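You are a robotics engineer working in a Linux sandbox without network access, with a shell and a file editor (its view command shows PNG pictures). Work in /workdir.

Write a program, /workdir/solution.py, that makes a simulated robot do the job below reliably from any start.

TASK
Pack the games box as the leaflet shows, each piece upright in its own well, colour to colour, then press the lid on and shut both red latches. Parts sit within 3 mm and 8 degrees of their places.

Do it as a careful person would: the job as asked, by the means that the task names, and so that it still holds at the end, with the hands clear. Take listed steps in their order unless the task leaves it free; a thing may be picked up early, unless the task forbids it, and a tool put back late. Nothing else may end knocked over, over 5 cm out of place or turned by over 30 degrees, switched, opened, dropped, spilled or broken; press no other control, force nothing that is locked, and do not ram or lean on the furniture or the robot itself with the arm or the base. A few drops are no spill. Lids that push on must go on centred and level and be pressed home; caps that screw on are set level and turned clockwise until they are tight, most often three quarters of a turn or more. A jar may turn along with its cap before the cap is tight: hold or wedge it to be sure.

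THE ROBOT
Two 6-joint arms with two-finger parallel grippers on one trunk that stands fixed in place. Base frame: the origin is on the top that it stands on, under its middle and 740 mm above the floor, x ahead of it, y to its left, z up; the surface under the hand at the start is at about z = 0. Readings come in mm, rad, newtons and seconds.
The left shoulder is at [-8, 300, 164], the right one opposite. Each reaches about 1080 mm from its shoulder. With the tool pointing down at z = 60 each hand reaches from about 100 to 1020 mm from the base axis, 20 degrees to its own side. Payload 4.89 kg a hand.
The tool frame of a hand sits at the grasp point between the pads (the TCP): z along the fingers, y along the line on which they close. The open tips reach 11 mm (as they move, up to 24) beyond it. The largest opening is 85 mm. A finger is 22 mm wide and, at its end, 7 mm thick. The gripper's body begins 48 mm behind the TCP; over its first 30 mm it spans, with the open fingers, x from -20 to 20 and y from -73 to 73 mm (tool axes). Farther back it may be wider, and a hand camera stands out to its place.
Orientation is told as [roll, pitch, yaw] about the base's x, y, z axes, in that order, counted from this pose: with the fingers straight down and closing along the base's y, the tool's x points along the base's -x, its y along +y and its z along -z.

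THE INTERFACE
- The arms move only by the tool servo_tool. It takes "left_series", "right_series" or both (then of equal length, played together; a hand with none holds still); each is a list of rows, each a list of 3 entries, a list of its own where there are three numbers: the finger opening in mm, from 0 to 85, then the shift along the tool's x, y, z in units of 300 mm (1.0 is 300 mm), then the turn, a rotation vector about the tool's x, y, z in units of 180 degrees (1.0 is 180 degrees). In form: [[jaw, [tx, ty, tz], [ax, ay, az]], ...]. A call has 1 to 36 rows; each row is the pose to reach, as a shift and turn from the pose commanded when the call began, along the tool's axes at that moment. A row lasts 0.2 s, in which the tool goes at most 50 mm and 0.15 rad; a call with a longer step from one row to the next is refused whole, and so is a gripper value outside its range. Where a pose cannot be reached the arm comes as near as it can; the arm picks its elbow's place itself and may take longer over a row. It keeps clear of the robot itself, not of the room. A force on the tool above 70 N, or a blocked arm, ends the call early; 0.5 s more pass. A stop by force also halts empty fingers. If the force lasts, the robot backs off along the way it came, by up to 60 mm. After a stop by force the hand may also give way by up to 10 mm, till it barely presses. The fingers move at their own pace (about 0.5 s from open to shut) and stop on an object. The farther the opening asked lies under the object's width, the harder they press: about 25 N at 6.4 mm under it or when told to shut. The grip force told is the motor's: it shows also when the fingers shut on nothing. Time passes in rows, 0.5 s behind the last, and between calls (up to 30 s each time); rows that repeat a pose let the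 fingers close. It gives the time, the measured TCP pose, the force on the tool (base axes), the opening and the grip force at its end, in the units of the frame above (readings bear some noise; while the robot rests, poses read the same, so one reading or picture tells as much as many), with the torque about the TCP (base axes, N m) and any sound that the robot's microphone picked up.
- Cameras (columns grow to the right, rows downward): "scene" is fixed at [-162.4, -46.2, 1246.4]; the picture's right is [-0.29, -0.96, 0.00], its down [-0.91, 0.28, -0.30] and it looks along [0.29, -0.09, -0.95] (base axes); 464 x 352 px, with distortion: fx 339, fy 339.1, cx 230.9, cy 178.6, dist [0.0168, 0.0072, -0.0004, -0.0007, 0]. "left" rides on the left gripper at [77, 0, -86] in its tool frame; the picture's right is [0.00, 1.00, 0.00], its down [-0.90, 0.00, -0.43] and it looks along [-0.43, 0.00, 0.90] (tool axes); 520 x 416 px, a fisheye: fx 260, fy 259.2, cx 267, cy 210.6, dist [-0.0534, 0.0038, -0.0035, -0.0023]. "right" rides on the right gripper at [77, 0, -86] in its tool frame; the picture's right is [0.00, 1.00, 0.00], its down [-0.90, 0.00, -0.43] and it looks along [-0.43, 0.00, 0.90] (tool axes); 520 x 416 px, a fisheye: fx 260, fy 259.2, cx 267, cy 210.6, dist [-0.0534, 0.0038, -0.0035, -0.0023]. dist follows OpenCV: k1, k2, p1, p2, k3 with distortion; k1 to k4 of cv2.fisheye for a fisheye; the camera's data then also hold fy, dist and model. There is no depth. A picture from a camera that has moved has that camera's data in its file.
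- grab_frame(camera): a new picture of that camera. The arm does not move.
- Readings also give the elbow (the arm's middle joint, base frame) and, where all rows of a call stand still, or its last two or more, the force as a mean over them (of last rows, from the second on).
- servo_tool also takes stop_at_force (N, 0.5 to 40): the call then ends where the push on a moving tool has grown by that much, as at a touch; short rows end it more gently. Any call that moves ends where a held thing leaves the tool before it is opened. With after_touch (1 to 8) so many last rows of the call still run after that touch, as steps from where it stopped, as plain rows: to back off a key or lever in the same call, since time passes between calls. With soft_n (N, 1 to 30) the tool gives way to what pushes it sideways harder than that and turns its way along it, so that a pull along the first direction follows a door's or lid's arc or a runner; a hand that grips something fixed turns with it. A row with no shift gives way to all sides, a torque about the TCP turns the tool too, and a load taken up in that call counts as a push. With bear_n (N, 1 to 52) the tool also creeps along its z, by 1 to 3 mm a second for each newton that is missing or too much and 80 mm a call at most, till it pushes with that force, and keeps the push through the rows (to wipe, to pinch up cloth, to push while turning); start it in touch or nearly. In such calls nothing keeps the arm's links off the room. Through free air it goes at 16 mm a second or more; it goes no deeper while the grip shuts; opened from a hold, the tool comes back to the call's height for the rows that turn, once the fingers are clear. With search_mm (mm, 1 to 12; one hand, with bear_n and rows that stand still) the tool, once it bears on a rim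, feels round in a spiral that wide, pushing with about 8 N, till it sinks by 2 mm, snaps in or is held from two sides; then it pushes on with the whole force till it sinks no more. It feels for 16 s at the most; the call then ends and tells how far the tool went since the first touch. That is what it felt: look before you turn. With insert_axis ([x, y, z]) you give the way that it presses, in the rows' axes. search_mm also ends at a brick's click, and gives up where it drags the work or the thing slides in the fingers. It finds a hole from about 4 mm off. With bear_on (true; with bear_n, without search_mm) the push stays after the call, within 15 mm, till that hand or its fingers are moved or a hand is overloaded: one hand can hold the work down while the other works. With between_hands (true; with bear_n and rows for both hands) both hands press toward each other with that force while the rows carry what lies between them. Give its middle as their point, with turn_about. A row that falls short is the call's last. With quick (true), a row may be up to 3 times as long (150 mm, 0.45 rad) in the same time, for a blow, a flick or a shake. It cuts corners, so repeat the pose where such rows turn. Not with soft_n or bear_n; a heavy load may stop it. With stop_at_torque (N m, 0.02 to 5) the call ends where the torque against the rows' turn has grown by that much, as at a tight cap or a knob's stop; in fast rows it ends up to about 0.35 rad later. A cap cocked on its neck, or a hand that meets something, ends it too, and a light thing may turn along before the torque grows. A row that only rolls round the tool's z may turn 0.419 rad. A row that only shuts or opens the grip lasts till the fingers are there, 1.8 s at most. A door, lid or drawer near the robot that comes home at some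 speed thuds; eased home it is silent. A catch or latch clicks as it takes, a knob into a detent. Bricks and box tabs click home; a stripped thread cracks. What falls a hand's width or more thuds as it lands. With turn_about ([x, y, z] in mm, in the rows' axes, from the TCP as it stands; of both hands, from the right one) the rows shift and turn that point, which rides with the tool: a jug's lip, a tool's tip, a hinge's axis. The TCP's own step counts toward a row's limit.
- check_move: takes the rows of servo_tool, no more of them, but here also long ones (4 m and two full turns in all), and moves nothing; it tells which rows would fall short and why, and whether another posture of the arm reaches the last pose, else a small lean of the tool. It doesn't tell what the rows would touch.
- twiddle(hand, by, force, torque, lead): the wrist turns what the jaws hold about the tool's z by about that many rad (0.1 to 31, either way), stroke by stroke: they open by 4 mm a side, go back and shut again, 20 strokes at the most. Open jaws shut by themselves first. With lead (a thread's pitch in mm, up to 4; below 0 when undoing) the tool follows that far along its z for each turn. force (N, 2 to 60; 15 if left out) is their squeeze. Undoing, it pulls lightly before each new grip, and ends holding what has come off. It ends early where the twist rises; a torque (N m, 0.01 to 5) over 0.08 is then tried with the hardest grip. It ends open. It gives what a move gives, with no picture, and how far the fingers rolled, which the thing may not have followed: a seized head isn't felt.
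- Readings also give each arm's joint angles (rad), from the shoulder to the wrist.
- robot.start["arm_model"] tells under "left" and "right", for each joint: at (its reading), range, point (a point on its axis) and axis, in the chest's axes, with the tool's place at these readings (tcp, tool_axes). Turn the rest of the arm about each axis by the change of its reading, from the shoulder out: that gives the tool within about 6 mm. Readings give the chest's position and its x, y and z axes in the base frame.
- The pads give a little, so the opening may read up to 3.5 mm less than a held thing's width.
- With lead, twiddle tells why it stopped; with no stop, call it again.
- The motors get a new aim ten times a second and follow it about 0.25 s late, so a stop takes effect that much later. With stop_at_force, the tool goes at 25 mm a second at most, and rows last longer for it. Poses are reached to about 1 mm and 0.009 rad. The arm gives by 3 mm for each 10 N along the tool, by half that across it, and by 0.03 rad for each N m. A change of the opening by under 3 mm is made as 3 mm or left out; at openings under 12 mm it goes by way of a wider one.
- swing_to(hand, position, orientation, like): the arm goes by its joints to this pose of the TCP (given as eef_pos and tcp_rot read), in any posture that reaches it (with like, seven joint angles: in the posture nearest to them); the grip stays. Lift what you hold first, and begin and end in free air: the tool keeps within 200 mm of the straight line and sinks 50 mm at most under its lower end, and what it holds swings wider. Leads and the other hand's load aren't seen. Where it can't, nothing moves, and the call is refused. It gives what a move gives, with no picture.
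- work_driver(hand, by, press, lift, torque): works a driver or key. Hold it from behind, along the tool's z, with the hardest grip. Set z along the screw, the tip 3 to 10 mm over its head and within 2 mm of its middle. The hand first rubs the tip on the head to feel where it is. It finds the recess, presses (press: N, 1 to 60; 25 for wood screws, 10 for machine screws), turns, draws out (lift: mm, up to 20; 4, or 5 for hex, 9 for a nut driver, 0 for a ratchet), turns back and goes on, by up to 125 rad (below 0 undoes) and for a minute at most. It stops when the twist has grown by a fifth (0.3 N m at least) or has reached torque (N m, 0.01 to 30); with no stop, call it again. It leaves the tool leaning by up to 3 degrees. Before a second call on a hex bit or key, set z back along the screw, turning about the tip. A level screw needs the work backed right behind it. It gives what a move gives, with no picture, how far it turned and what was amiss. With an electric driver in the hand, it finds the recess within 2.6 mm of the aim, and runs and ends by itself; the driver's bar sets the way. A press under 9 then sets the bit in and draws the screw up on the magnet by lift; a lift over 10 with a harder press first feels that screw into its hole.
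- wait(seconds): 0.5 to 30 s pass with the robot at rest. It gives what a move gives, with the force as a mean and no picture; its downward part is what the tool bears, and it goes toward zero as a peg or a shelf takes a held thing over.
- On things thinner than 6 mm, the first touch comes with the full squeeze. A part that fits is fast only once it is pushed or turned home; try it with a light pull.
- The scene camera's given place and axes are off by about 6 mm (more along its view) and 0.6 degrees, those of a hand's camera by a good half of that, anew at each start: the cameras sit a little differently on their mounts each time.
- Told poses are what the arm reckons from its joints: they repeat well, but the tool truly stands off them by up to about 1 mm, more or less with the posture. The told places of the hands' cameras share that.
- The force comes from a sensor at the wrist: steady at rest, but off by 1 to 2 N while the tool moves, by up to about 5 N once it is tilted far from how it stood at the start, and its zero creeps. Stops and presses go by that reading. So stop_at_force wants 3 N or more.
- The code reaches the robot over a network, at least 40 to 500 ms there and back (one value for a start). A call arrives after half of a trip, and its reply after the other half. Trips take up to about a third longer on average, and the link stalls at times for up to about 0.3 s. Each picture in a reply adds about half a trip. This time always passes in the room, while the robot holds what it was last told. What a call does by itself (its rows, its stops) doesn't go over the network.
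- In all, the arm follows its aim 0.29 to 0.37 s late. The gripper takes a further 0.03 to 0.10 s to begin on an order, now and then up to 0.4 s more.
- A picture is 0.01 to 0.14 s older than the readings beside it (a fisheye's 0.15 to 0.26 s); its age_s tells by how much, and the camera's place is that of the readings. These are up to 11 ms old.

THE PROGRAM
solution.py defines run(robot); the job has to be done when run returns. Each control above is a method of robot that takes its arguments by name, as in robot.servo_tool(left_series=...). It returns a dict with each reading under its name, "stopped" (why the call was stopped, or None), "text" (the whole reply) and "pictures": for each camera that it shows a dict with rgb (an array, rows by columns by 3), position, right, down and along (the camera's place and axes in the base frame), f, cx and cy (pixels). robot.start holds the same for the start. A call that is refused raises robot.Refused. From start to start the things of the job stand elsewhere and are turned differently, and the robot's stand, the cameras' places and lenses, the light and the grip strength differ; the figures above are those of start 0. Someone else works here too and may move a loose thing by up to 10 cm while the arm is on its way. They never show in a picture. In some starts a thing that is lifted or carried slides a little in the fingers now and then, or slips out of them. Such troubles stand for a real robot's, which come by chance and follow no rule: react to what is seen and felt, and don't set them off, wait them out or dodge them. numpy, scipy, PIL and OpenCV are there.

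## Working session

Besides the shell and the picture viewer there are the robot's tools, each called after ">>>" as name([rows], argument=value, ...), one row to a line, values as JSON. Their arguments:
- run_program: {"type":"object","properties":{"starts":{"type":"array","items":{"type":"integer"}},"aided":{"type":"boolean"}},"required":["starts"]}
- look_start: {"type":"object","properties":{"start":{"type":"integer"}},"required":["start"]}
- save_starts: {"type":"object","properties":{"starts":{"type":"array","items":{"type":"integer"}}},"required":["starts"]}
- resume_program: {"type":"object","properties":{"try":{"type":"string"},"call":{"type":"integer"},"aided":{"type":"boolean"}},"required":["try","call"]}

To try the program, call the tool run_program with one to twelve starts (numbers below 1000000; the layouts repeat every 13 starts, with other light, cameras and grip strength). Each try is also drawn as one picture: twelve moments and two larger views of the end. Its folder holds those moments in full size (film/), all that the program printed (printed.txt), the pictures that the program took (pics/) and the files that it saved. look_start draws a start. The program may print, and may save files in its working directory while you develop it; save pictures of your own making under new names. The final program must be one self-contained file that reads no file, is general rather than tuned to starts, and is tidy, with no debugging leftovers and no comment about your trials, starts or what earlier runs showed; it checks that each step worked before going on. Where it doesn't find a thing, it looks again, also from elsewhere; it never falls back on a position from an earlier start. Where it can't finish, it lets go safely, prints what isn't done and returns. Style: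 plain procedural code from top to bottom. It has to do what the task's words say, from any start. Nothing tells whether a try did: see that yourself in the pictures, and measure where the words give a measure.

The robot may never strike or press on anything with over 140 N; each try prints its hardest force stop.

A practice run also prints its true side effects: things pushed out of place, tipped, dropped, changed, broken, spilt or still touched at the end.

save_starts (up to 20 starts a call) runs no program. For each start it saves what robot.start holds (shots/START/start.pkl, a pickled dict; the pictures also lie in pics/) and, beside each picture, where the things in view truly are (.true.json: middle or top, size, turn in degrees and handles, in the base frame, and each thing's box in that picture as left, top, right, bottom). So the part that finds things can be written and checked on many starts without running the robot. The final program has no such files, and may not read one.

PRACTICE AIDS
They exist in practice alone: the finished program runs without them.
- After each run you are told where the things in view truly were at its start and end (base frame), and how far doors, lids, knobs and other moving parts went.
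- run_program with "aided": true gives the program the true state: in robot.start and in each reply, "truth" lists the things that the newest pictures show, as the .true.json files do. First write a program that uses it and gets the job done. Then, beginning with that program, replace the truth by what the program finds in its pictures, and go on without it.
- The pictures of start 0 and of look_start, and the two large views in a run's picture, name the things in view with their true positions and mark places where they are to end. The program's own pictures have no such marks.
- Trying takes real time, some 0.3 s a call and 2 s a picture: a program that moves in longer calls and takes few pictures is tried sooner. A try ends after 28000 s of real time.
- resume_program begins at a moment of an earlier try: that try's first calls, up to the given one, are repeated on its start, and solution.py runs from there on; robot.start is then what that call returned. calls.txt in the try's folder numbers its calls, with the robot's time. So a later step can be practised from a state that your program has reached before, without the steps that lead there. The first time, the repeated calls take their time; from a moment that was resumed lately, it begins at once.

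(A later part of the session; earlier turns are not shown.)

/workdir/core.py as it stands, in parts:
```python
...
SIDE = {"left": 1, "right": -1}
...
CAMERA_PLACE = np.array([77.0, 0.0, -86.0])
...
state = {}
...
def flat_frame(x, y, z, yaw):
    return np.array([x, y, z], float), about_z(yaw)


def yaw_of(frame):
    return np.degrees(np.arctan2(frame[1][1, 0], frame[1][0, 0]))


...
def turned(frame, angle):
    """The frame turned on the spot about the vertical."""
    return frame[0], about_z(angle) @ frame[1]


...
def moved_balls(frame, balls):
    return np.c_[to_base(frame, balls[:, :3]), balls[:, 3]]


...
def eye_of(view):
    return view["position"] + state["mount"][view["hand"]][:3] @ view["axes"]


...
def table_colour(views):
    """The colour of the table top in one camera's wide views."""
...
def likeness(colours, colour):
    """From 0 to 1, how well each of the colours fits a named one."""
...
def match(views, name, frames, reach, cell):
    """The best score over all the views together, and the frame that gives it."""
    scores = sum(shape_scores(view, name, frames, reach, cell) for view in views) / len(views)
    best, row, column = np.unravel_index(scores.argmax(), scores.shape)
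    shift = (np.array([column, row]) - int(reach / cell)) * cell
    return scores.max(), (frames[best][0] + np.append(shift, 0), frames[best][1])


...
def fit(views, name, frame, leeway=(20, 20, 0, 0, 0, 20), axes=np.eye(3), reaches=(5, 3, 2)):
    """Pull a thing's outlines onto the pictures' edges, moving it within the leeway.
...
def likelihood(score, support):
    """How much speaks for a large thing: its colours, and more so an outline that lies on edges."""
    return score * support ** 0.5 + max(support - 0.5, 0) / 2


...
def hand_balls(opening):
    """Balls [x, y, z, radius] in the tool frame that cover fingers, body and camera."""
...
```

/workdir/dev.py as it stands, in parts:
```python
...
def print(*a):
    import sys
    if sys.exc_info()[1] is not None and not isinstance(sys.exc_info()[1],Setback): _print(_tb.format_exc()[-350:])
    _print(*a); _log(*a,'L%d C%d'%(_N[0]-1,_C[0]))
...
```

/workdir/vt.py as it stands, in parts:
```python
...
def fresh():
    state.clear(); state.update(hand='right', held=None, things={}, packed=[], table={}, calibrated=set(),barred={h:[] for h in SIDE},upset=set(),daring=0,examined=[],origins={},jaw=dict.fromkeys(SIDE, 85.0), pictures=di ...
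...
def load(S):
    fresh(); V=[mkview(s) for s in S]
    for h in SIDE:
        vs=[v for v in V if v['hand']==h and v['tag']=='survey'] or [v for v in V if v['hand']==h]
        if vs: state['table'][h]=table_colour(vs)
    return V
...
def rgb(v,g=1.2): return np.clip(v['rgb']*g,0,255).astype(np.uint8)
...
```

View /workdir/runs/057_start210/film.png

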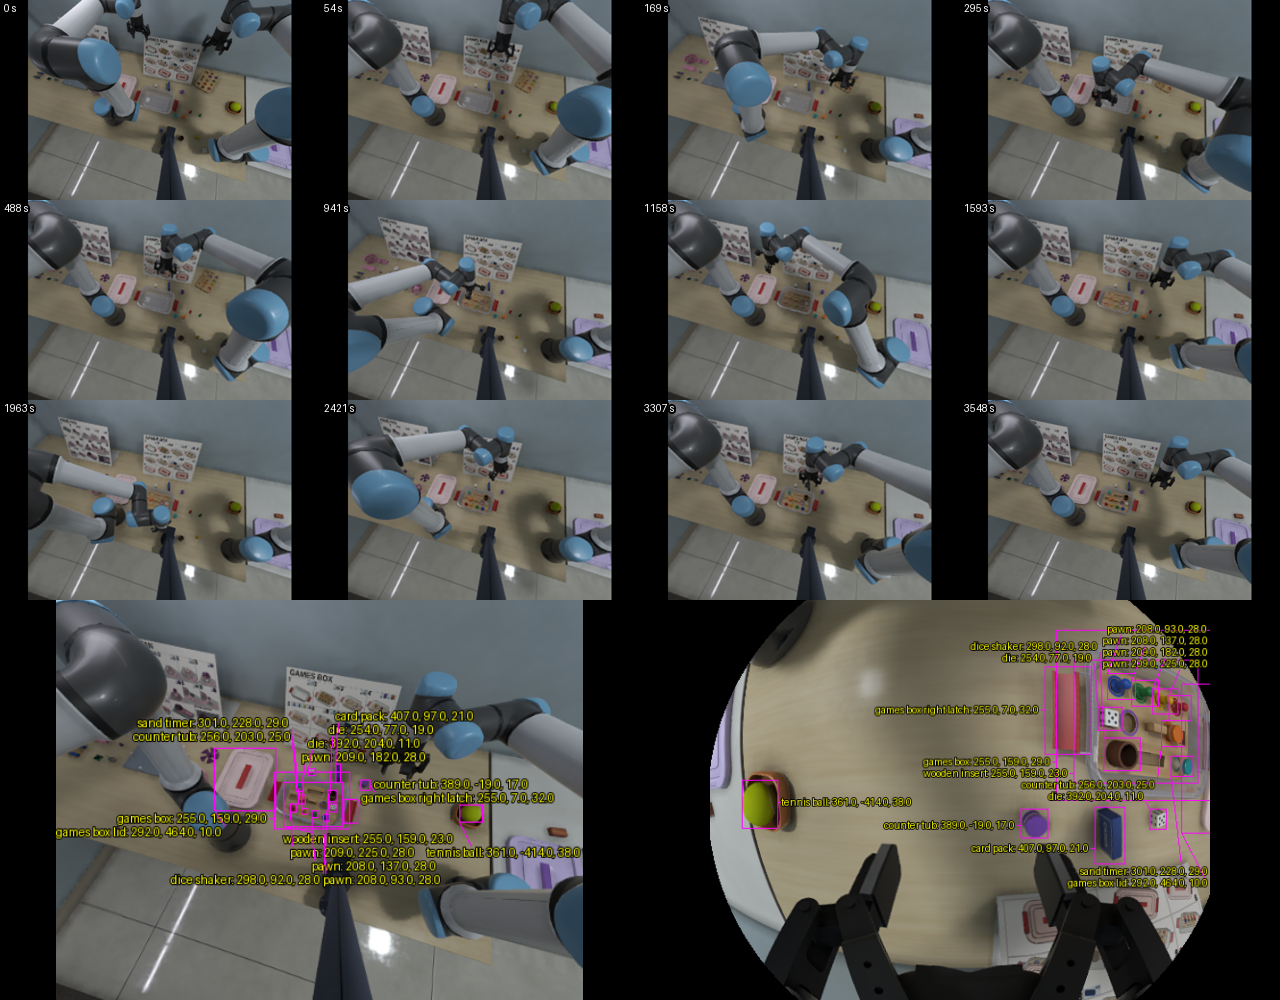

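```bash
cd /workdir && cp solution.py final_b.py && ls runs/057_start210/pics | head -30; ls runs/057_start210/pics | wc -l; head -20 runs/057_start210/calls.txt | cut -c1-200; cat src/p3_see.py
```

```text
000_left.json
000_left.png
000_right.json
000_right.png
000_scene.json
000_scene.png
009_left.json
009_left.png
014_left.json
014_left.png
019_left.json
019_left.png
029_right.json
029_right.png
034_right.json
034_right.png
039_right.json
039_right.png
044_right.json
044_right.png
050_right.json
050_right.png
055_right.json
055_right.png
060_right.json
060_right.png
065_right.json
065_right.png
075_left.json
075_left.png
606
1 0.4 s check_move
2 3.0 s servo_tool
3 9.8 s servo_tool
4 10.3 s check_move
5 16.3 s servo_tool
6 17.8 s wait
7 18.2 s grab_frame
8 19.0 s check_move
9 23.0 s servo_tool
10 24.4 s wait
11 24.9 s grab_frame
12 25.7 s check_move
13 30.1 s servo_tool
14 31.6 s wait
15 32.1 s grab_frame
16 32.9 s check_move
17 35.1 s servo_tool
18 41.8 s servo_tool
19 42.4 s check_move
20 47.2 s servo_tool


# ---------------------------------------------------------------- pictures

def look(robot, hand):
    """A picture from a hand at rest. Its camera's place also tells the bias of the hand's readings."""
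    state["reading"] = robot.wait(seconds=0.5)
    picture = robot.grab_frame(camera=hand)["pictures"][hand]
    place, axes = measured_frame(hand)
    state["pictures"][hand] += 1
    state["bias"][hand] += (picture["position"] - place - axes @ CAMERA_PLACE) / state["pictures"][hand]
    return dict(picture, hand=hand, rgb=picture["rgb"].astype(np.float32),
                axes=np.array([picture["right"], picture["down"], picture["along"]]),
                balls=moved_balls(measured_frame(hand), hand_balls(measured_width(hand))))


def pixels(view, points, mount=None):
    """Where points show in a hand camera's fisheye picture."""
    mount = state["mount"][view["hand"]] if mount is None else mount
    q = ((points - view["position"]) @ view["axes"].T - mount[:3]) @ Rotation.from_rotvec(mount[3:]).as_matrix()
    off = np.hypot(q[..., 0], q[..., 1]) + 1e-9
    angle = np.minimum(np.arctan2(off, q[..., 2]), 1.3)
    bent = angle * np.polyval([*view["dist"][3::-1], 1], angle ** 2) / off
    return np.stack([view["f"] * bent * q[..., 0] + view["cx"], view["fy"] * bent * q[..., 1] + view["cy"]], -1)


def eye_of(view):
    return view["position"] + state["mount"][view["hand"]][:3] @ view["axes"]


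def flattened(view, points, level):
    """Where the lines of sight to the points meet the level plane at that height."""
    eye = eye_of(view)
    return eye[:2] + (points[..., :2] - eye[:2]) * (eye[2] - level) / np.maximum(eye[2] - points[..., 2:], 5)


def in_picture(view, places, margin=0):
    rows, columns = view["rgb"].shape[:2]
    u, v = places[..., 0], places[..., 1]
    return ((np.minimum(u, columns - 1 - u) > margin) & (np.minimum(v, rows - 1 - v) > margin)
            & (np.hypot(u - view["cx"], v - view["cy"]) < view["f"] - margin))


def colours_at(view, places):
    """Colours at these places of the picture; the table top gives 1, 1, 1."""
    places = places.astype(np.float32)
    colours = cv2.remap(view["rgb"], places[..., 0], places[..., 1], cv2.INTER_CUBIC)
    return colours * in_picture(view, places)[..., None] / state["table"][view["hand"]]


def table_colour(views):
    """The colour of the table top in one camera's wide views."""
    ground = np.mgrid[0:450:6, -350:350:6, 0:1].reshape(3, -1).T.astype(float)
    samples = []
    for view in views:
        u, v = pixels(view, ground[unhidden(view, ground)]).astype(int).T
        samples.append(view["rgb"][v, u] + 1)
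    samples = np.vstack(samples)
    brightness = samples.mean(1, keepdims=True)
    return np.median(samples / brightness, axis=0) * np.median(brightness)


def unhidden(view, points, but=None):
    """Which points lie in the picture and not behind the hand or a piece."""
    eye = eye_of(view)
    pieces = [moved_balls(frame_of(name), balls_of(name)) for name in PIECES if name in state["things"] and name != but]
    balls = np.vstack([view["balls"], *pieces])
    rays = points - eye
    lengths = np.linalg.norm(rays, axis=1, keepdims=True)
    ahead = (rays / lengths) @ (balls[:, :3] - eye).T
    aside = np.sqrt(np.maximum(((balls[:, :3] - eye) ** 2).sum(1) - ahead ** 2, 0))
    behind = (aside < balls[:, 3] + 0.008 * ahead) & (ahead > 0) & (ahead < lengths + 0.5 * balls[:, 3])
    return ~behind.any(1) & in_picture(view, pixels(view, points), 5)


def likeness(colours, colour):
    """From 0 to 1, how well each of the colours fits a named one."""
    *tint, darkest, brightest = COLOURS[colour]
    brightness = colours.mean(-1)
    strength = np.hypot(*tint)
    origin = np.array([-0.03, -0.08]) if strength > 0.3 else np.zeros(2)
    seen, wanted = colours @ TINTS.T / (brightness[..., None] + 0.08) - origin, tint - origin
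    along = seen @ wanted / (wanted @ wanted)
    across = np.abs(seen @ [wanted[1], -wanted[0]]) / np.linalg.norm(wanted)
    fits = [(along - 0.3) / 0.3, 2 - across / (0.03 + 0.05 * min(strength / 0.5, 1)), (2.6 - along) / 0.6,
            (brightness - darkest) / 0.1, (brightest - brightness) / 0.1]
    return np.clip(np.min(fits, axis=0), 0, 1).astype(np.float32)


def overhead(view, middle, level, cells, cell):
    """The picture redrawn as a square map of the level plane at that height."""
    offsets = np.arange(-cells, cells + 1) * cell
    grid = np.stack(np.broadcast_arrays(middle[0] + offsets, middle[1] + offsets[:, None], level), -1)
    return cv2.GaussianBlur(colours_at(view, pixels(view, grid)), (0, 0), 0.7)


def shape_scores(view, name, frames, reach, cell):
    """Slide a thing's coloured shape over the picture, from each of the frames by up to reach.

    A shape scores for its colour inside it and loses for that colour just outside it.
    """
    parts = [part for part in parts_of(name) if part[1] in COLOURS]
    level = to_base(frames[0], parts[-1][0].mean(0))[2]
    middle = frames[0][0][:2]
    shapes = [[flattened(view, to_base(frame, part[0]), level) - middle for part in parts] for frame in frames]
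    band = max(int(round(5 / cell)), 2)
    half = int(min(max(np.abs(flat).max() for shape in shapes for flat in shape), 300) / cell) + band + 1
    colours = overhead(view, middle, level, half + int(reach / cell), cell)
    maps = {colour: likeness(colours, colour) for _, colour, _ in parts}
    numbers = {colour: number for number, colour in enumerate(maps, 1)}
    scores = []
    for shape in shapes:
        canvas = np.zeros((2 * half + 1, 2 * half + 1), np.uint8)
        for flat, (_, colour, _) in zip(shape, parts):
            corners = cv2.convexHull(np.round((flat / cell + half) * 16).astype(np.int32))
            cv2.fillConvexPoly(canvas, corners, numbers[colour], shift=4)
        total = 1
        for colour, number in numbers.items():
            inside = (canvas == number).astype(np.float32)
            around = cv2.dilate(inside, np.ones((2 * band + 1, 2 * band + 1))) - inside
            kernel = inside / max(inside.sum(), 1) - around / max(around.sum(), 1)
            total = total * np.maximum(cv2.matchTemplate(maps[colour], kernel, cv2.TM_CCORR), 0.02) ** (1 / len(maps))
        scores.append(total)
    return np.array(scores)


def match(views, name, frames, reach, cell):
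    """The best score over all the views together, and the frame that gives it."""
    scores = sum(shape_scores(view, name, frames, reach, cell) for view in views) / len(views)
    best, row, column = np.unravel_index(scores.argmax(), scores.shape)
    shift = (np.array([column, row]) - int(reach / cell)) * cell
    return scores.max(), (frames[best][0] + np.append(shift, 0), frames[best][1])


def outline(view, name, frame):
    """Points on a thing's visible outlines: in its frame, their normals in the picture, and contrasts."""
    parts = [part for part in parts_of(name) if part[2]]
    spacing = 2.5 * eye_of(view)[2] / view["f"]
    hulls, found = [], []
    for points, _, _ in parts:
        flat = flattened(view, to_base(frame, points), 0)
        order = cv2.convexHull(flat.astype(np.float32), returnPoints=False)[:, 0]
        order = np.append(order, order[0])
        hulls.append((points[order], flat[order]))
    for k, ((corners, flat), (_, colour, around)) in enumerate(zip(hulls, parts)):
        along = np.append(0, np.cumsum(np.linalg.norm(np.diff(flat, axis=0), axis=1) + 1e-6))
        stations = np.arange(spacing / 2, along[-1], spacing)
        points, before, after = (np.stack([np.interp(stations + step, along, c) for c in corners.T], 1)
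                                 for step in (0, -0.3 * spacing, 0.3 * spacing))
        keep = np.ones(len(points), bool)
        seen = flattened(view, to_base(frame, points), 0)
        for j, (_, other) in enumerate(hulls):
            if j != k and around == "table":
                keep &= [cv2.pointPolygonTest(other.astype(np.float32), tuple(p), True) < -spacing / 2 for p in seen]
        tangents = pixels(view, to_base(frame, after)) - pixels(view, to_base(frame, before))
        normals = tangents[:, ::-1] * [-1, 1] / (np.linalg.norm(tangents, axis=1, keepdims=True) + 1e-9)
        if colour in ("shade", "brown"):
            contrast = -np.ones(3)
        else:
            step = np.subtract(COLOURS[colour][:2], COLOURS[around][:2])
            contrast = step @ TINTS / np.linalg.norm(step) / min(np.linalg.norm(step), 0.4)
        found.append(np.hstack([points, normals, np.tile(contrast, (len(points), 1))])[keep])
    found = np.vstack(found)
    found = found[unhidden(view, to_base(frame, found[:, :3]), name)]
    if name in PIECES and "box" in state["things"]:
        found = found[in_sight(view, to_base(frame, found[:, :3]), solids_of("box", frame_of("box")))]
    return found[:, :3], found[:, 3:5], found[:, 5:]


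def find_edges(view, name, frame, reach):
    """Look across a thing's outlines for their edges: points, normals, places found, weights."""
    points, normals, contrasts = outline(view, name, frame)
    if not len(points):
        return points, normals, normals, np.zeros(0)
    starts = pixels(view, to_base(frame, points))
    steps = np.arange(-reach - 1, reach + 1.01, 0.25)
    colours = colours_at(view, starts[:, None] + steps[:, None] * normals[:, None])
    signal = (colours * contrasts[:, None]).sum(2) / (colours.mean(2).max(1, keepdims=True) + 0.08)
    fall = -4 * gaussian_filter1d(signal, 3, axis=1, order=1, mode="nearest")
    peak = (fall * np.exp(-0.3 * (steps / reach) ** 2))[:, 4:-4].argmax(1) + 4
    before, top, after = (fall[np.arange(len(peak)), peak + k] for k in (-1, 0, 1))
    offsets = steps[peak] + 0.25 * np.clip((after - before) / np.maximum(4 * top - 2 * before - 2 * after, 1e-6), -1, 1)
    weights = np.clip((top - 0.06) / 0.14, 0, 1) * (top >= 0.98 * np.maximum(before, after))
    return points, normals, starts + offsets[:, None] * normals, weights


def edge_misses(view, frame, edges, mount=None):
    points, normals, places, _ = edges
    return ((pixels(view, to_base(frame, points), mount) - places) * normals).sum(1)


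def nudged(frame, change, axes=np.eye(3)):
    """A frame shifted along, and turned in degrees about, these axes."""
    return frame[0] + axes @ change[:3], Rotation.from_rotvec(axes @ change[3:], degrees=True).as_matrix() @ frame[1]


def fit(views, name, frame, leeway=(20, 20, 0, 0, 0, 20), axes=np.eye(3), reaches=(5, 3, 2)):
    """Pull a thing's outlines onto the pictures' edges, moving it within the leeway.

    Returns the frame, the share of the outlines that lies on edges, and each view's edges.
    """
    leeway, change = np.array(leeway, float), np.zeros(6)

    def misses(c):
        return np.concatenate([edge_misses(view, nudged(frame, c * leeway, axes), e) for view, e in zip(views, edges)])

    for reach in reaches:
        edges = [find_edges(view, name, nudged(frame, change * leeway, axes), reach) for view in views]
        weights = np.concatenate([e[3] for e in edges])
        if weights.sum() < 5:
            return frame, 0.0, edges
        change = least_squares(lambda c: np.append(weights * misses(c), 0.5 * c), change,
                               loss="cauchy", f_scale=reach / 4, max_nfev=12).x
    return nudged(frame, change * leeway, axes), np.mean((np.abs(misses(change)) < 0.8) & (weights > 0.2)), edges


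def mount_from(views, frame):
    """The camera's offset on its mount that makes several views of the insert agree.

    Returns the offset, the insert's frame, and the share of the edges that then fit.
    """
    edges = []
    for view in views:
        turns = [nudged(frame, np.array([0, 0, 0, 0, 0, turn])) for turn in range(-6, 7, 2)]
        edges += fit([view], "insert", match([view], "insert", turns, 30, 2)[1], (20, 20, 8, 2, 2, 20))[2]

    def insert_at(c):
        return nudged(frame, np.array([c[6], c[7], 0, 0, 0, c[8]]))

    def misses(c):
        return np.concatenate([e[3] * edge_misses(view, insert_at(c), e, c[:6]) for view, e in zip(views, edges)])

    c = np.zeros(9)
    for scale in (5, 0.4):
        c = least_squares(lambda c: np.r_[misses(c), c[:3] / 10, c[3:6] * 60], c,
                          loss="cauchy", f_scale=scale, x_scale="jac").x
    good = (np.abs(misses(c)) < 0.6) & (np.concatenate([e[3] for e in edges]) > 0.2)
    return c[:6], insert_at(c), min(part.mean() for part in np.split(good, np.cumsum([len(e[3]) for e in edges])[:-1]))


# ---------------------------------------------------------------- finding things

def open_line(points, eyes, solids):
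    """Which lines from the points to the eyes pass through none of the solids."""
    rays = points[..., None, :] + np.linspace(-0.02, 0.7, 50)[:, None] * (eyes - points)[..., None, :]
    return distance_to(solids, rays).min(-1) > 0


def in_sight(view, points, solids):
    """Which points lie over the table, in the picture, and behind none of the solids."""
    over_table = np.all((points[:, :2] > TABLE[0]) & (points[:, :2] < TABLE[1]), axis=1)
    return over_table & in_picture(view, pixels(view, points), 5) & open_line(points, eye_of(view), solids)


def shows_pips(view, frame):
    """Dark spots on top tell a die from a glint."""
    top = np.stack(np.broadcast_arrays(*np.meshgrid(np.arange(-10, 11), np.arange(-10, 11)), 22), -1)
    light = cv2.GaussianBlur(colours_at(view, pixels(view, to_base(frame, top))).mean(2), (0, 0), 1)
    return (light / (cv2.morphologyEx(light, cv2.MORPH_CLOSE, np.ones((9, 9))) + 0.01))[3:-3, 3:-3].min() < 0.88


def spots_of(view, name):
    """The places that show a patch of a piece's colour."""
    eye = eye_of(view)
    cell = eye[2] / 200
    alike = likeness(overhead(view, eye, 20, 270, cell), PIECES[name][1])
    spots = cv2.GaussianBlur(alike, (0, 0), 5 / cell) - cv2.GaussianBlur(alike, (0, 0), 18 / cell)
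    rows, columns = np.nonzero((spots > 0.15) & (spots == cv2.dilate(spots, np.ones((int(30 / cell),) * 2))))
    places = np.c_[eye[:2] + (np.c_[columns, rows] - 270) * cell, np.full(len(rows), 20.0)]
    places = places[np.argsort(-spots[rows, columns])]
    twins = [(middle, axes, half + 7, radius) for other in PIECES
             if other != name and other in state["things"] and PIECES[other][1] == PIECES[name][1]
             for middle, axes, half, radius in solids_of(other, frame_of(other))]
    return places[in_sight(view, places + [0, 0, 4], obstacles(name) + robot_feet() + twins)][:6]


def sightings(view, name, places):
    """Where near these places a piece may stand in this view: (score, frame)."""
    kind, found = kind_of(name), []
    for x, y, _ in places:
        turns = range(0, SYMMETRY[kind], 6) if kind in SYMMETRY else [0]
        reach = 34 if kind in ("cards", "timer") else 20
        score, frame = match([view], name, [flat_frame(x, y, 0, turn) for turn in turns], reach, eye_of(view)[2] / 285)
        if score > 0.25 and all(gap_between(frame, other) > 8 for _, other in found):
            frame, support, _ = fit([view], name, frame, (20, 20, 0, 0, 0, 20 * (kind in SYMMETRY)), reaches=(3, 2, 2))
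            if kind != "die" or shows_pips(view, frame):
                found.append((score * support, frame))
    return found


def gap_between(a, b):
    return np.linalg.norm(a[0][:2] - b[0][:2])


def find_piece(name, views):
    """Note the place on which the views agree best. Tells whether there is one."""
    found = [sighting for view in views for sighting in sightings(view, name, spots_of(view, name))]
    votes = [score + sum(s for s, other in found if gap_between(frame, other) < 18) for score, frame in found]
    if max(votes, default=0) > 0.6:
        state["things"][name] = found[np.argmax(votes)][1]
    return max(votes, default=0) > 0.6


def piece_seen_again(view, name):
    """Correct a standing piece's frame by a close view, also if it was moved. Tells whether it shows."""
    known = frame_of(name)
    nearby = [place for place in spots_of(view, name) if np.linalg.norm((place - known[0])[:2]) < 150]
    found = [(score - 0.001 * gap_between(frame, known) + 0.1 * (gap_between(frame, known) < 10), frame)
             for score, frame in sightings(view, name, [known[0], *nearby])]
    score, frame = max(found, key=lambda sighting: sighting[0], default=(0, None))
    if score > 0.3:
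        state["things"][name] = frame
    return score > 0.3


def likelihood(score, support):
    """How much speaks for a large thing: its colours, and more so an outline that lies on edges."""
    return score * support ** 0.5 + max(support - 0.5, 0) / 2


def find_large(name, views):
    """Note the frame of the insert, box, lid, leaflet or ball. Tells whether a view shows it."""
    turns = {"insert": range(0, 360, 6), "leaflet": range(-24, 25, 4), "ball": [0]}.get(name, range(0, 180, 6))
    level = frame_of(name)[0][2] if name in state["things"] else 0
    least, found = {"insert": 0.1, "leaflet": 0.15}.get(name, 0.2), []
    for view in views:
        eye = eye_of(view)
        score, frame = match([view], name, [flat_frame(eye[0], eye[1], level, turn) for turn in turns], 0.8 * eye[2], 4)
        if score > least / 3 and np.all((frame[0][:2] > TABLE[0]) & (frame[0][:2] < TABLE[1])):
            score, frame = match([view], name, [turned(frame, turn) for turn in (-4, -2, 0, 2, 4)], 24, 2)
            frame, support, _ = fit([view], name, frame, reaches=(6, 3, 2))
            found.append((likelihood(score, support), frame))
    score, frame = max(found, key=lambda sighting: sighting[0], default=(0, None))
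    if score > least:
        state["things"][name] = frame
    return score > least


def levels_under(name, place):
    """The heights at which a fallen thing may rest there."""
    if name not in PIECES:
        return [0, SIZES["box"][2]]
    return [frame_of(carrier)[0][2] + height for carrier, height in (("insert", 14), ("insert", 4), ("lid", 14))
            if np.all(np.abs(to_local(frame_of(carrier), place)[:2]) < SIZES[carrier][:2])] or [0]


def stances_seen(views, name, place):
    """How well each way of lying near this place fits the views: (score, frame)."""
    kind = kind_of(name)
    spins = {"insert": (0, 90, 180, 270), "lid": (0, 90), "cards": (0, 90)}.get(kind, [0])
    reach, cell = (20, eye_of(views[0])[2] / 200) if name in PIECES else (160, 5)
    levels = levels_under(name, place)
    propped = PROPPED_TILTS.get(kind, (30, 60)) if name in PIECES and min(levels) > 0 and len(views) > 1 else ()
    leeway = (20, 20, 10, 15, 15, 20) if len(views) > 1 else (20, 20, 0, 0, 0, 20)
    reaches = (7, 5, 3, 2) if propped else (4, 3, 2) if name in PIECES else (12, 8, 5, 3, 2)
    for tilt in TILTS.get(kind, (0, 90)) + propped:
        for level in levels:
            frames = resting_frames(name, np.append(place[:2], level), tilt, 12, spins)
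            score, frame = match(views, name, frames, reach, cell)
            frame, support, _ = fit(views, name, frame, leeway, reaches=reaches)
            yield score * support ** 0.5 if name in PIECES else likelihood(score, support), frame
            if name not in PIECES and support > 0.75:
                return


def lettering():
    """The word on the card pack, drawn at two pixels to the mm."""
    canvas = cv2.putText(np.zeros((200, 600), np.uint8), "CARDS", (20, 150), cv2.FONT_HERSHEY_SIMPLEX, 5, 255, 22)
    left, top, width, height = cv2.boundingRect(canvas)
    word = cv2.resize(canvas[top:top + height, left:left + width], (77, 19), interpolation=cv2.INTER_AREA)
    return cv2.GaussianBlur(word.astype(np.float32), (0, 0), 1)


def top_evidence(view, name, frame):
    """How much a view speaks for the top of a piece being where the frame has it."""
    kind, sight = kind_of(name), to_local(frame, eye_of(view)) - half_sizes(name) * [0, 0, 1]
    sight /= np.linalg.norm(sight)

    def colours(x, y, z):
        return colours_at(view, pixels(view, to_base(frame, np.stack(np.broadcast_arrays(x, y, z), -1))))

    near, row = np.linspace(-2, 2, 5), np.linspace(-2, 2, 5)[:, None]
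    if kind == "tub":
        return likeness(colours(*(13 * sight[:2] / np.hypot(*sight[:2])), 6 + row), "white").mean()
    if kind == "shaker":
        return sight[2] * np.clip(2 - 22 * colours(3 * near, 3 * row, 40 * (sight[2] > 0)).mean(), -1, 1)
    if kind == "timer" and abs(sight[2]) < 0.4:
        sand, glass = (colours(near, row, z).mean((0, 1)) for z in (13, 29))
        return 10 * (sand / sand.mean() - glass / glass.mean()) @ TINTS[1]
    if kind == "die" and sight[2] > 0.35:
        light = colours(5.3 * np.arange(-1, 2), 5.3 * np.arange(-1, 2)[:, None], 22).mean(2).ravel()
        return max((light[1::2].min() - light[::2].max()) / (light.max() + 0.01) - 0.15, -0.1)
    if kind == "cards" and abs(sight[1]) > 0.3:
        face = np.sign(sight[1])
        light = colours(face * np.arange(22, -22, -0.5), face * 8, np.arange(28, 14, -0.5)[:, None]).mean(2)
        return cv2.matchTemplate(light.astype(np.float32), lettering(), cv2.TM_CCOEFF_NORMED).max()
    return 0


def right_way_round(views, name, frame):
    """Of the frames that give a piece the same outline, the one whose top the views show."""
    kind = kind_of(name)
    pivot = np.array([0, 0, 23.2 if kind == "tub" else half_sizes(name)[2]])
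    turns = [(0, 0), (180, 0), (90, 0), (-90, 0), (0, 90), (0, -90)][:{"pawn": 1, "die": 6}.get(kind, 2)]
    frames = [compose(frame, (pivot - axes @ pivot, axes))
              for axes in Rotation.from_euler("xy", turns, degrees=True).as_matrix()]
    return max(frames, key=lambda f: np.mean([top_evidence(view, name, f) for view in views]) + 0.01 * f[1][2, 2])


def tidied(name, frame):
    """Drop what is only noise in a fallen thing's frame: a slight tilt, a round piece's spin."""
    middle, axis = middle_of(name, frame), frame[1][:, 2]
    if tilt_of(frame) < (12 if name in PIECES else 3):
        level = min([0, *levels_under(name, middle)], key=lambda height: abs(height - frame[0][2]))
        return flat_frame(*middle[:2], level if abs(level - frame[0][2]) < 4 else frame[0][2], yaw_of(frame))
    if kind_of(name) in SYMMETRY:
        return frame
    return frame[0], Rotation.from_euler("yz", [np.arccos(axis[2]), np.arctan2(axis[1], axis[0])]).as_matrix()


def find_fallen(name, views, within=np.inf):
    """Note the frame of a thing that may lie any way up. Tells whether the views show it."""
    known = middle_of(name, frame_of(name))
    places, found = [] if name in PIECES else [known], []
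    for place in (place for view in views if name in PIECES for place in spots_of(view, name)):
        if np.linalg.norm((place - known)[:2]) < within and all(np.linalg.norm(place - other) > 20 for other in places):
            places.append(place)
    for place in places:
        if name in PIECES:
            showing = [view for view in views if in_sight(view, place[None] + [0, 0, 4], obstacles(name))[0]]
        else:
            showing = [view for view in views if np.linalg.norm((eye_of(view) - place)[:2]) < 150]
        for score, frame in stances_seen(showing, name, place) if showing else ():
            upright = flat_frame(*middle_of(name, frame) - [0, 0, 11], yaw_of(frame))
            if kind_of(name) != "die" or any(shows_pips(view, upright) for view in showing):
                found.append((score, frame))
    score, frame = max(found, key=lambda stance: stance[0], default=(0, None))
    least = 0.12 if name == "insert" else 0.3
    if score > least:
        state["things"][name] = tidied(name, right_way_round(views, name, frame) if name in PIECES else frame)
    return score > least


def find(name, views):
    upset = name in state["upset"]
    if name in PIECES:
        return find_fallen(name, views) if upset else find_piece(name, views)
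    return find_large(name, views[-1:] if upset else views) or upset and find_fallen(name, views[-2:])


def seen_again(view, name):
    """Correct a thing's frame by a close view, also if it was moved. Tells whether it shows."""
    if name in PIECES:
        return piece_seen_again(view, name)
    believed = frame_of(name)
    for searched in (False, True):
        if searched and not find_large(name, [view]):
            break
        frame, support, edges = fit([view], name, frame_of(name))
        if support > (0.6 if searched or gap_between(frame, believed) > 1.5 else 0.4) and len(edges[0][0]) > 80:
            state["things"][name] = frame
            return True
    state["things"][name] = believed
    return False


def label_end(view):
    """-1 or 1: the end of the empty box that bears the pale green label."""
    patch = np.stack(np.broadcast_arrays(*np.meshgrid(np.arange(60, 81), np.arange(-14, 15)), 2), -1)
    ends = [colours_at(view, pixels(view, to_base(frame_of("box"), patch * [end, 1, 1]))).mean((0, 1))
            for end in (-1, 1)]
    return -1 if ends[0][0] / ends[0][1] < ends[1][0] / ends[1][1] else 1
```

```bash
cd /workdir && cat runs/057_start210/pics/009_left.json; cat >> vt.py <<'E'
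def picview(f,width=85):
    import json
    j=json.load(open(f[:-4]+'.json')); hand='left' if 'left' in f.split('/')[-1] else 'right'
    v={k:(np.array(x) if isinstance(x,list) else x) for k,x in j.items()}
    v['rgb']=cv2.imread(f)[...,::-1].astype(np.float32); v['axes']=np.array([v['right'],v['down'],v['along']]); v['hand']=hand
    C=np.array([[0,1,0],[-0.9,0,-0.43],[-0.43,0,0.9]]); C/=np.linalg.norm(C,axis=1,keepdims=True)
    R=v['axes'].T@C; p=v['position']-R@CAMERA_PLACE
    v['balls']=moved_balls((p,R),hand_balls(width)); v['tool']=(p,R); v['name']=f.split('/')[-1][:-4]
    return v
def runpics(run):
    fs=[f for f in glob.glob(f'/workdir/runs/{run}*/pics/*.png') if 'scene' not in f and '/000_' not in f]
    return sorted(fs,key=lambda f:int(f.split('/')[-1].split('_')[0]))
E
python - <<'E'
from vt import *
fs=runpics('057_start210'); print([f.split('/')[-1][:-4] for f in fs[:70]])
ims=[rgb(picview(f),1.1) for f in fs[:6]]
cv2.imwrite('v/a.png',np.vstack([np.hstack(ims[:3]),np.hstack(ims[3:])])[...,::-1])
E
```

```text
{"position": [158.9, -127.0, 423.5], "right": [1.0, -0.0032, -0.0003], "down": [-0.0031, -0.9834, 0.1813], "along": [-0.0008, -0.1813, -0.9834], "f": 260.0, "cx": 267.0, "cy": 210.6, "fy": 259.2, "dist": [-0.0534, 0.0038, -0.0035, -0.0023], "model": "fisheye", "age_s": 0.219}['009_left', '014_left', '019_left', '029_right', '034_right', '039_right', '044_right', '050_right', '055_right', '060_right', '065_right', '075_left', '079_left', '084_left', '089_left', '093_left', '098_left', '103_left', '110_left', '114_left', '119_left', '127_right', '132_right', '136_right', '141_right', '145_right', '150_right', '154_right', '158_right', '167_left', '171_left', '175_left', '180_left', '184_left', '188_left', '193_left', '199_left', '203_left', '208_left',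 '216_right', '220_right', '224_right', '229_right', '233_right', '237_right', '241_right', '246_right', '254_left', '258_left', '262_left', '266_left', '274_right', '278_right', '282_right', '287_right', '291_right', '295_right', '310_right', '323_right', '329_right', '335_right', '340_right', '344_right', '348_right', '354_right', '361_right', '365_right', '369_right', '374_right', '378_right']
```

View /workdir/v/a.png

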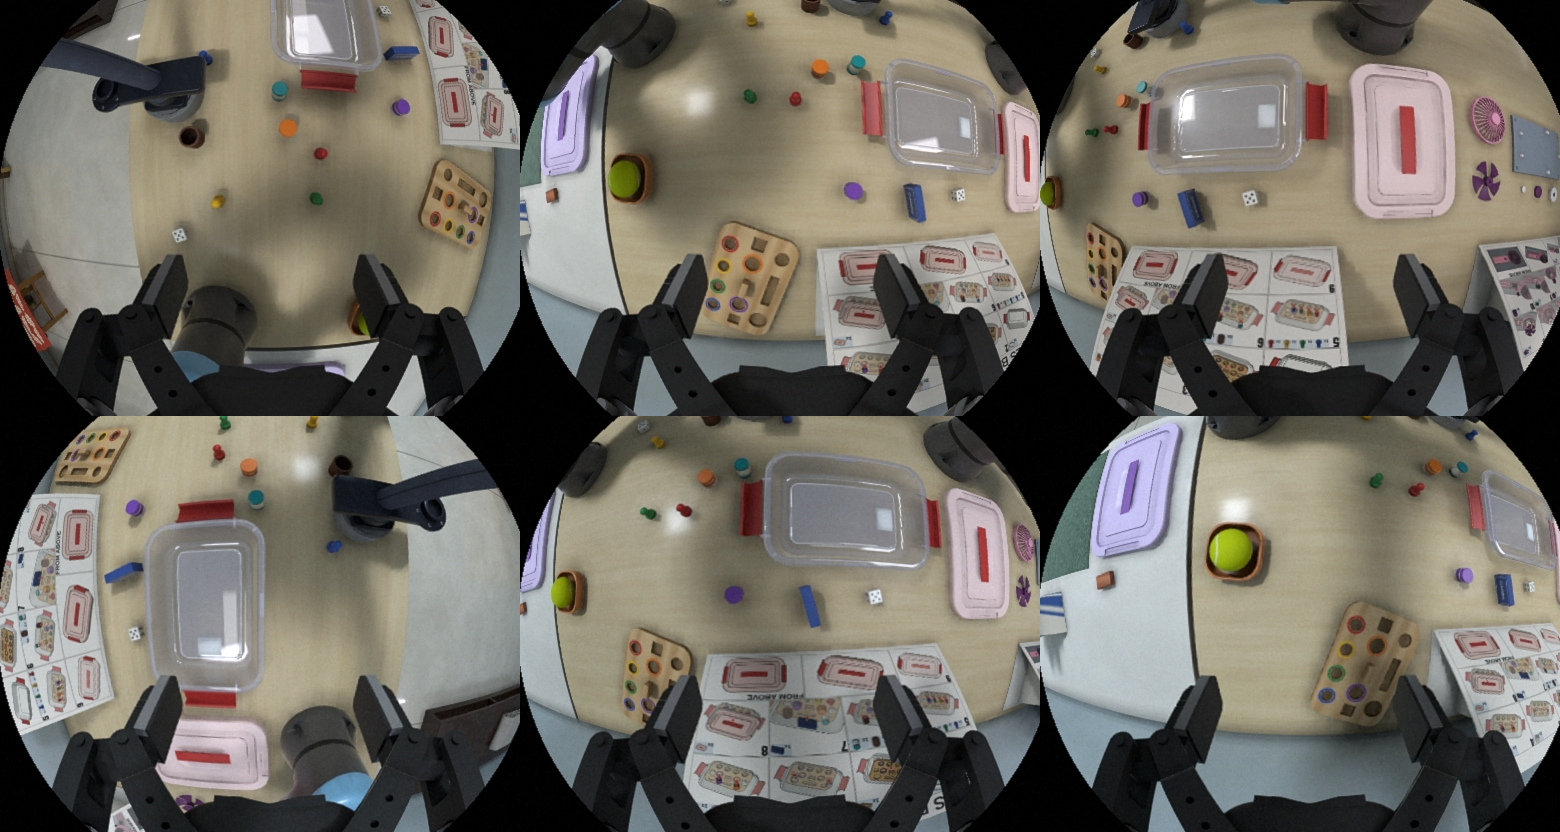

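```bash
cd /workdir && cat > t56.py <<'E'
from vt import *
fs=runpics('057_start210'); fresh()
def survey(fs):
    V=[picview(f) for f in fs[:6]]
    for h in SIDE: state['table'][h]=table_colour([v for v in V if v['hand']==h])
    return V
def scores(V,name='leaflet'):
    o=[]
    for view in V:
        eye=eye_of(view)
        score, frame = match([view], name, [flat_frame(eye[0], eye[1], 0, turn) for turn in range(-24,25,4)], 0.8 * eye[2], 4)
        s2,f2=match([view], name, [turned(frame, turn) for turn in (-4, -2, 0, 2, 4)], 24, 2)
        f3,sup,e=fit([view], name, f2, reaches=(6, 3, 2))
        o.append((view['name'],score,s2,sup,likelihood(s2,sup),*f3[0][:2],yaw_of(f3),len(e[0][0])))
    return o
if __name__=='__main__':
    V=survey(fs); print(state['table'])
    for o in scores(V): print('%s %.2f %.2f sup %.2f L %.2f  (%.0f %.0f %.0f) n%d'%o)
    tiles=[]
    for v in V:
        L=likeness(cv2.GaussianBlur(v['rgb'],(0,0),0.7)/state['table'][v['hand']],'white'); tiles.append((L*255).astype(np.uint8))
    cv2.imwrite('v/a.png',np.vstack([np.hstack(tiles[:3]),np.hstack(tiles[3:])]))
    for f in fs[6:57]:
        o=scores([picview(f)])[0]
        if o[4]>0.08: print('%s %.2f %.2f sup %.2f L %.2f  (%.0f %.0f %.0f) n%d'%o)
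E
python t56.py
```

```text
{'left': array([130.56, 121.66, 100.34], dtype=float32), 'right': array([134.61, 128.97, 109.9 ], dtype=float32)}
009_left 0.28 0.20 sup 0.33 L 0.12  (-94 -110 0) n245
014_left 0.33 0.12 sup 0.14 L 0.04  (146 12 3) n259
019_left 0.33 0.20 sup 0.10 L 0.06  (150 41 2) n259
029_right 0.30 0.21 sup 0.29 L 0.11  (367 136 -0) n255
034_right 0.34 0.18 sup 0.12 L 0.06  (135 190 2) n259
039_right 0.21 0.22 sup 0.33 L 0.13  (489 18 2) n346
044_right 0.30 0.25 sup 0.28 L 0.13  (351 152 0) n379
050_right 0.29 0.28 sup 0.51 L 0.21  (-101 -222 -0) n169
055_right 0.26 0.34 sup 0.36 L 0.20  (-101 251 -0) n224
065_right 0.23 0.18 sup 0.28 L 0.09  (481 260 2) n381
075_left 0.27 0.27 sup 0.40 L 0.17  (-97 -209 1) n416
084_left 0.22 0.19 sup 0.26 L 0.10  (695 -395 0) n405
089_left 0.30 0.24 sup 0.38 L 0.15  (350 160 0) n373
093_left 0.32 0.20 sup 0.51 L 0.15  (-96 -204 1) n180
098_left 0.27 0.18 sup 0.38 L 0.11  (-96 41 0) n182
110_left 0.28 0.19 sup 0.46 L 0.13  (-94 -201 0) n200
119_left 0.33 0.21 sup 0.14 L 0.08  (149 46 4) n266
127_right 0.30 0.19 sup 0.22 L 0.09  (169 81 1) n293
136_right 0.20 0.22 sup 0.34 L 0.13  (488 34 2) n318
141_right 0.30 0.24 sup 0.34 L 0.14  (351 172 0) n368
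145_right 0.27 0.19 sup 0.51 L 0.14  (-101 -221 -0) n161
150_right 0.32 0.38 sup 0.39 L 0.24  (-101 287 -0) n243
158_right 0.23 0.16 sup 0.28 L 0.09  (481 259 2) n383
167_left 0.28 0.27 sup 0.43 L 0.18  (-97 -210 1) n420
175_left 0.25 0.20 sup 0.27 L 0.11  (695 -389 0) n407
180_left 0.29 0.24 sup 0.36 L 0.15  (350 181 0) n353
184_left 0.33 0.16 sup 0.52 L 0.13  (-96 -192 1) n199
188_left 0.27 0.20 sup 0.37 L 0.12  (-96 42 0) n177
199_left 0.29 0.20 sup 0.45 L 0.13  (-94 -198 0) n201
208_left 0.32 0.24 sup 0.12 L 0.09  (149 48 2) n264
216_right 0.32 0.20 sup 0.25 L 0.10  (168 81 1) n294
224_right 0.21 0.22 sup 0.34 L 0.13  (489 20 2) n341
229_right 0.31 0.23 sup 0.31 L 0.13  (351 155 -0) n379
233_right 0.27 0.24 sup 0.51 L 0.18  (-101 -222 -0) n160
237_right 0.27 0.31 sup 0.37 L 0.19  (-101 256 -0) n220
246_right 0.22 0.18 sup 0.28 L 0.10  (481 260 2) n377
254_left 0.27 0.28 sup 0.42 L 0.18  (-98 -210 1) n418
262_left 0.23 0.19 sup 0.27 L 0.10  (696 -389 0) n409
266_left 0.31 0.24 sup 0.39 L 0.15  (350 181 0) n352
282_right 0.21 0.16 sup 0.33 L 0.09  (489 -44 2) n509
```

View /workdir/v/a.png

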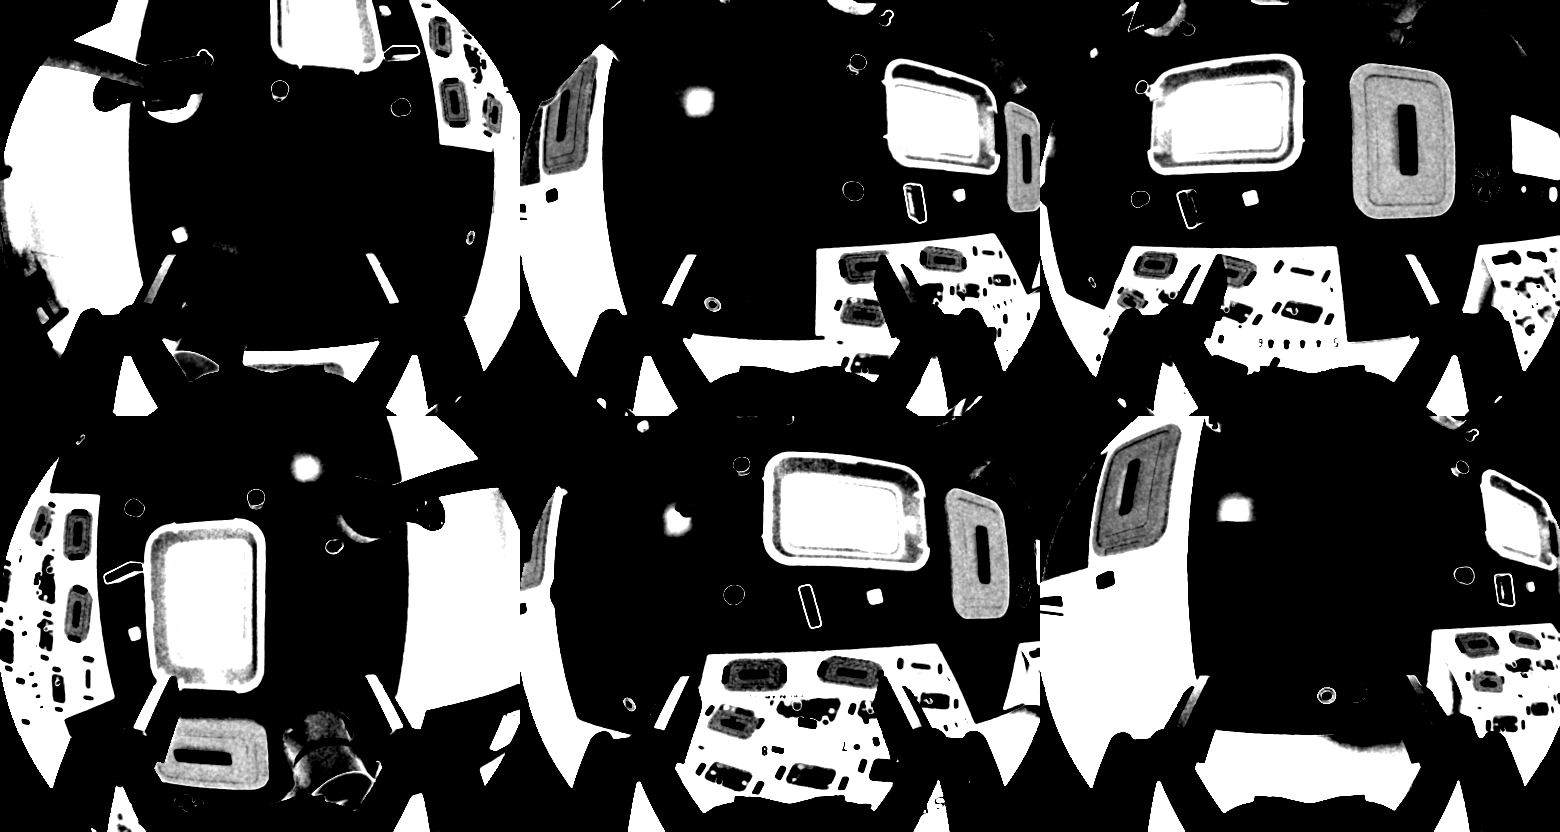

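```bash
cd /workdir && ls shots | tr '\n' ' '; ls shots/0/pics 2>/dev/null; python - <<'E'
import glob,json
for s in range(13):
    for d in glob.glob('/workdir/shots/*'):
        try: n=int(d.split('/')[-1])
        except: continue
        if n%13==s:
            got=None
            for f in glob.glob(d+'/pics/*.true.json'):
                j=json.load(open(f)); j=j if isinstance(j,list) else j.get('things',j)
                for t in j:
                    if 'games box leaflet' in str(t): got=t
            if got: print(s,n,got); break
E
ls -d runs/0[3-5]*_start* | wc -l
```

```text
0 1 10 11 12 2 3 4 5 6 7 8 9 000_left.json
000_left.png
000_left.true.json
000_right.json
000_right.png
000_right.true.json
000_scene.json
000_scene.png
000_scene.true.json
0 0 {'name': 'games box leaflet', 'centre': [582.0, 119.0, 133.0], 'size': [420.0, 193.0, 265.0], 'yaw': -90.0, 'tilt': 0, 'foot_top_z': [0.0, 265.0], 'box': [173, 102, 515, 294]}
1 1 {'name': 'games box leaflet', 'centre': [586.0, 175.0, 133.0], 'size': [420.0, 193.0, 265.0], 'yaw': -90.0, 'tilt': 0, 'foot_top_z': [0.0, 265.0], 'box': [163, 112, 524, 327]}
2 2 {'name': 'games box leaflet', 'centre': [580.0, 139.0, 133.0], 'size': [420.0, 193.0, 265.0], 'yaw': -88.0, 'tilt': 0, 'foot_top_z': [0.0, 265.0], 'box': [26, 139, 372, 353]}
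3 3 {'name': 'games box leaflet', 'centre': [571.0, 98.0, 133.0], 'size': [420.0, 193.0, 265.0], 'yaw': -90.0, 'tilt': 0, 'foot_top_z': [0.0, 265.0], 'box': [200, 155, 524, 384]}
4 4 {'name': 'games box leaflet', 'centre': [564.0, 172.0, 133.0], 'size': [420.0, 193.0, 265.0], 'yaw': -90.0, 'tilt': 0, 'foot_top_z': [0.0, 265.0], 'box': [-4, 148, 287, 402]}
5 5 {'name': 'games box leaflet', 'centre': [581.0, 150.0, 133.0], 'size': [420.0, 193.0, 265.0], 'yaw': -89.0, 'tilt': 0, 'foot_top_z': [0.0, 265.0], 'box': [57, 133, 500, 328]}
6 6 {'name': 'games box leaflet', 'centre': [549.0, 158.0, 133.0], 'size': [420.0, 193.0, 265.0], 'yaw': -91.0, 'tilt': 0, 'foot_top_z': [0.0, 265.0], 'box': [61, 111, 427, 273]}
7 7 {'name': 'games box leaflet', 'centre': [578.0, 172.0, 133.0], 'size': [420.0, 193.0, 265.0], 'yaw': -90.0, 'tilt': 0, 'foot_top_z': [0.0, 265.0], 'box': [17, 152, 389, 374]}
8 8 {'name': 'games box leaflet', 'centre': [569.0, 100.0, 133.0], 'size': [420.0, 193.0, 265.0], 'yaw': -90.0, 'tilt': 0, 'foot_top_z': [0.0, 265.0], 'box': [179, 147, 519, 369]}
9 9 {'name': 'games box leaflet', 'centre': [584.0, 170.0, 133.0], 'size': [420.0, 193.0, 265.0], 'yaw': -90.0, 'tilt': 0, 'foot_top_z': [0.0, 265.0], 'box': [72, 134, 444, 302]}
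10 10 {'name': 'games box leaflet', 'centre': [585.0, 89.0, 133.0], 'size': [420.0, 193.0, 265.0], 'yaw': -90.0, 'tilt': 0, 'foot_top_z': [0.0, 265.0], 'box': [57, 131, 491, 314]}
11 11 {'name': 'games box leaflet', 'centre': [580.0, 185.0, 133.0], 'size': [420.0, 193.0, 265.0], 'yaw': -89.0, 'tilt': 0, 'foot_top_z': [0.0, 265.0], 'box': [243, 92, 533, 302]}
12 12 {'name': 'games box leaflet', 'centre': [586.0, 223.0, 133.0], 'size': [420.0, 193.0, 265.0], 'yaw': -90.0, 'tilt': 0, 'foot_top_z': [0.0, 265.0], 'box': [234, 158, 527, 383]}
102
```

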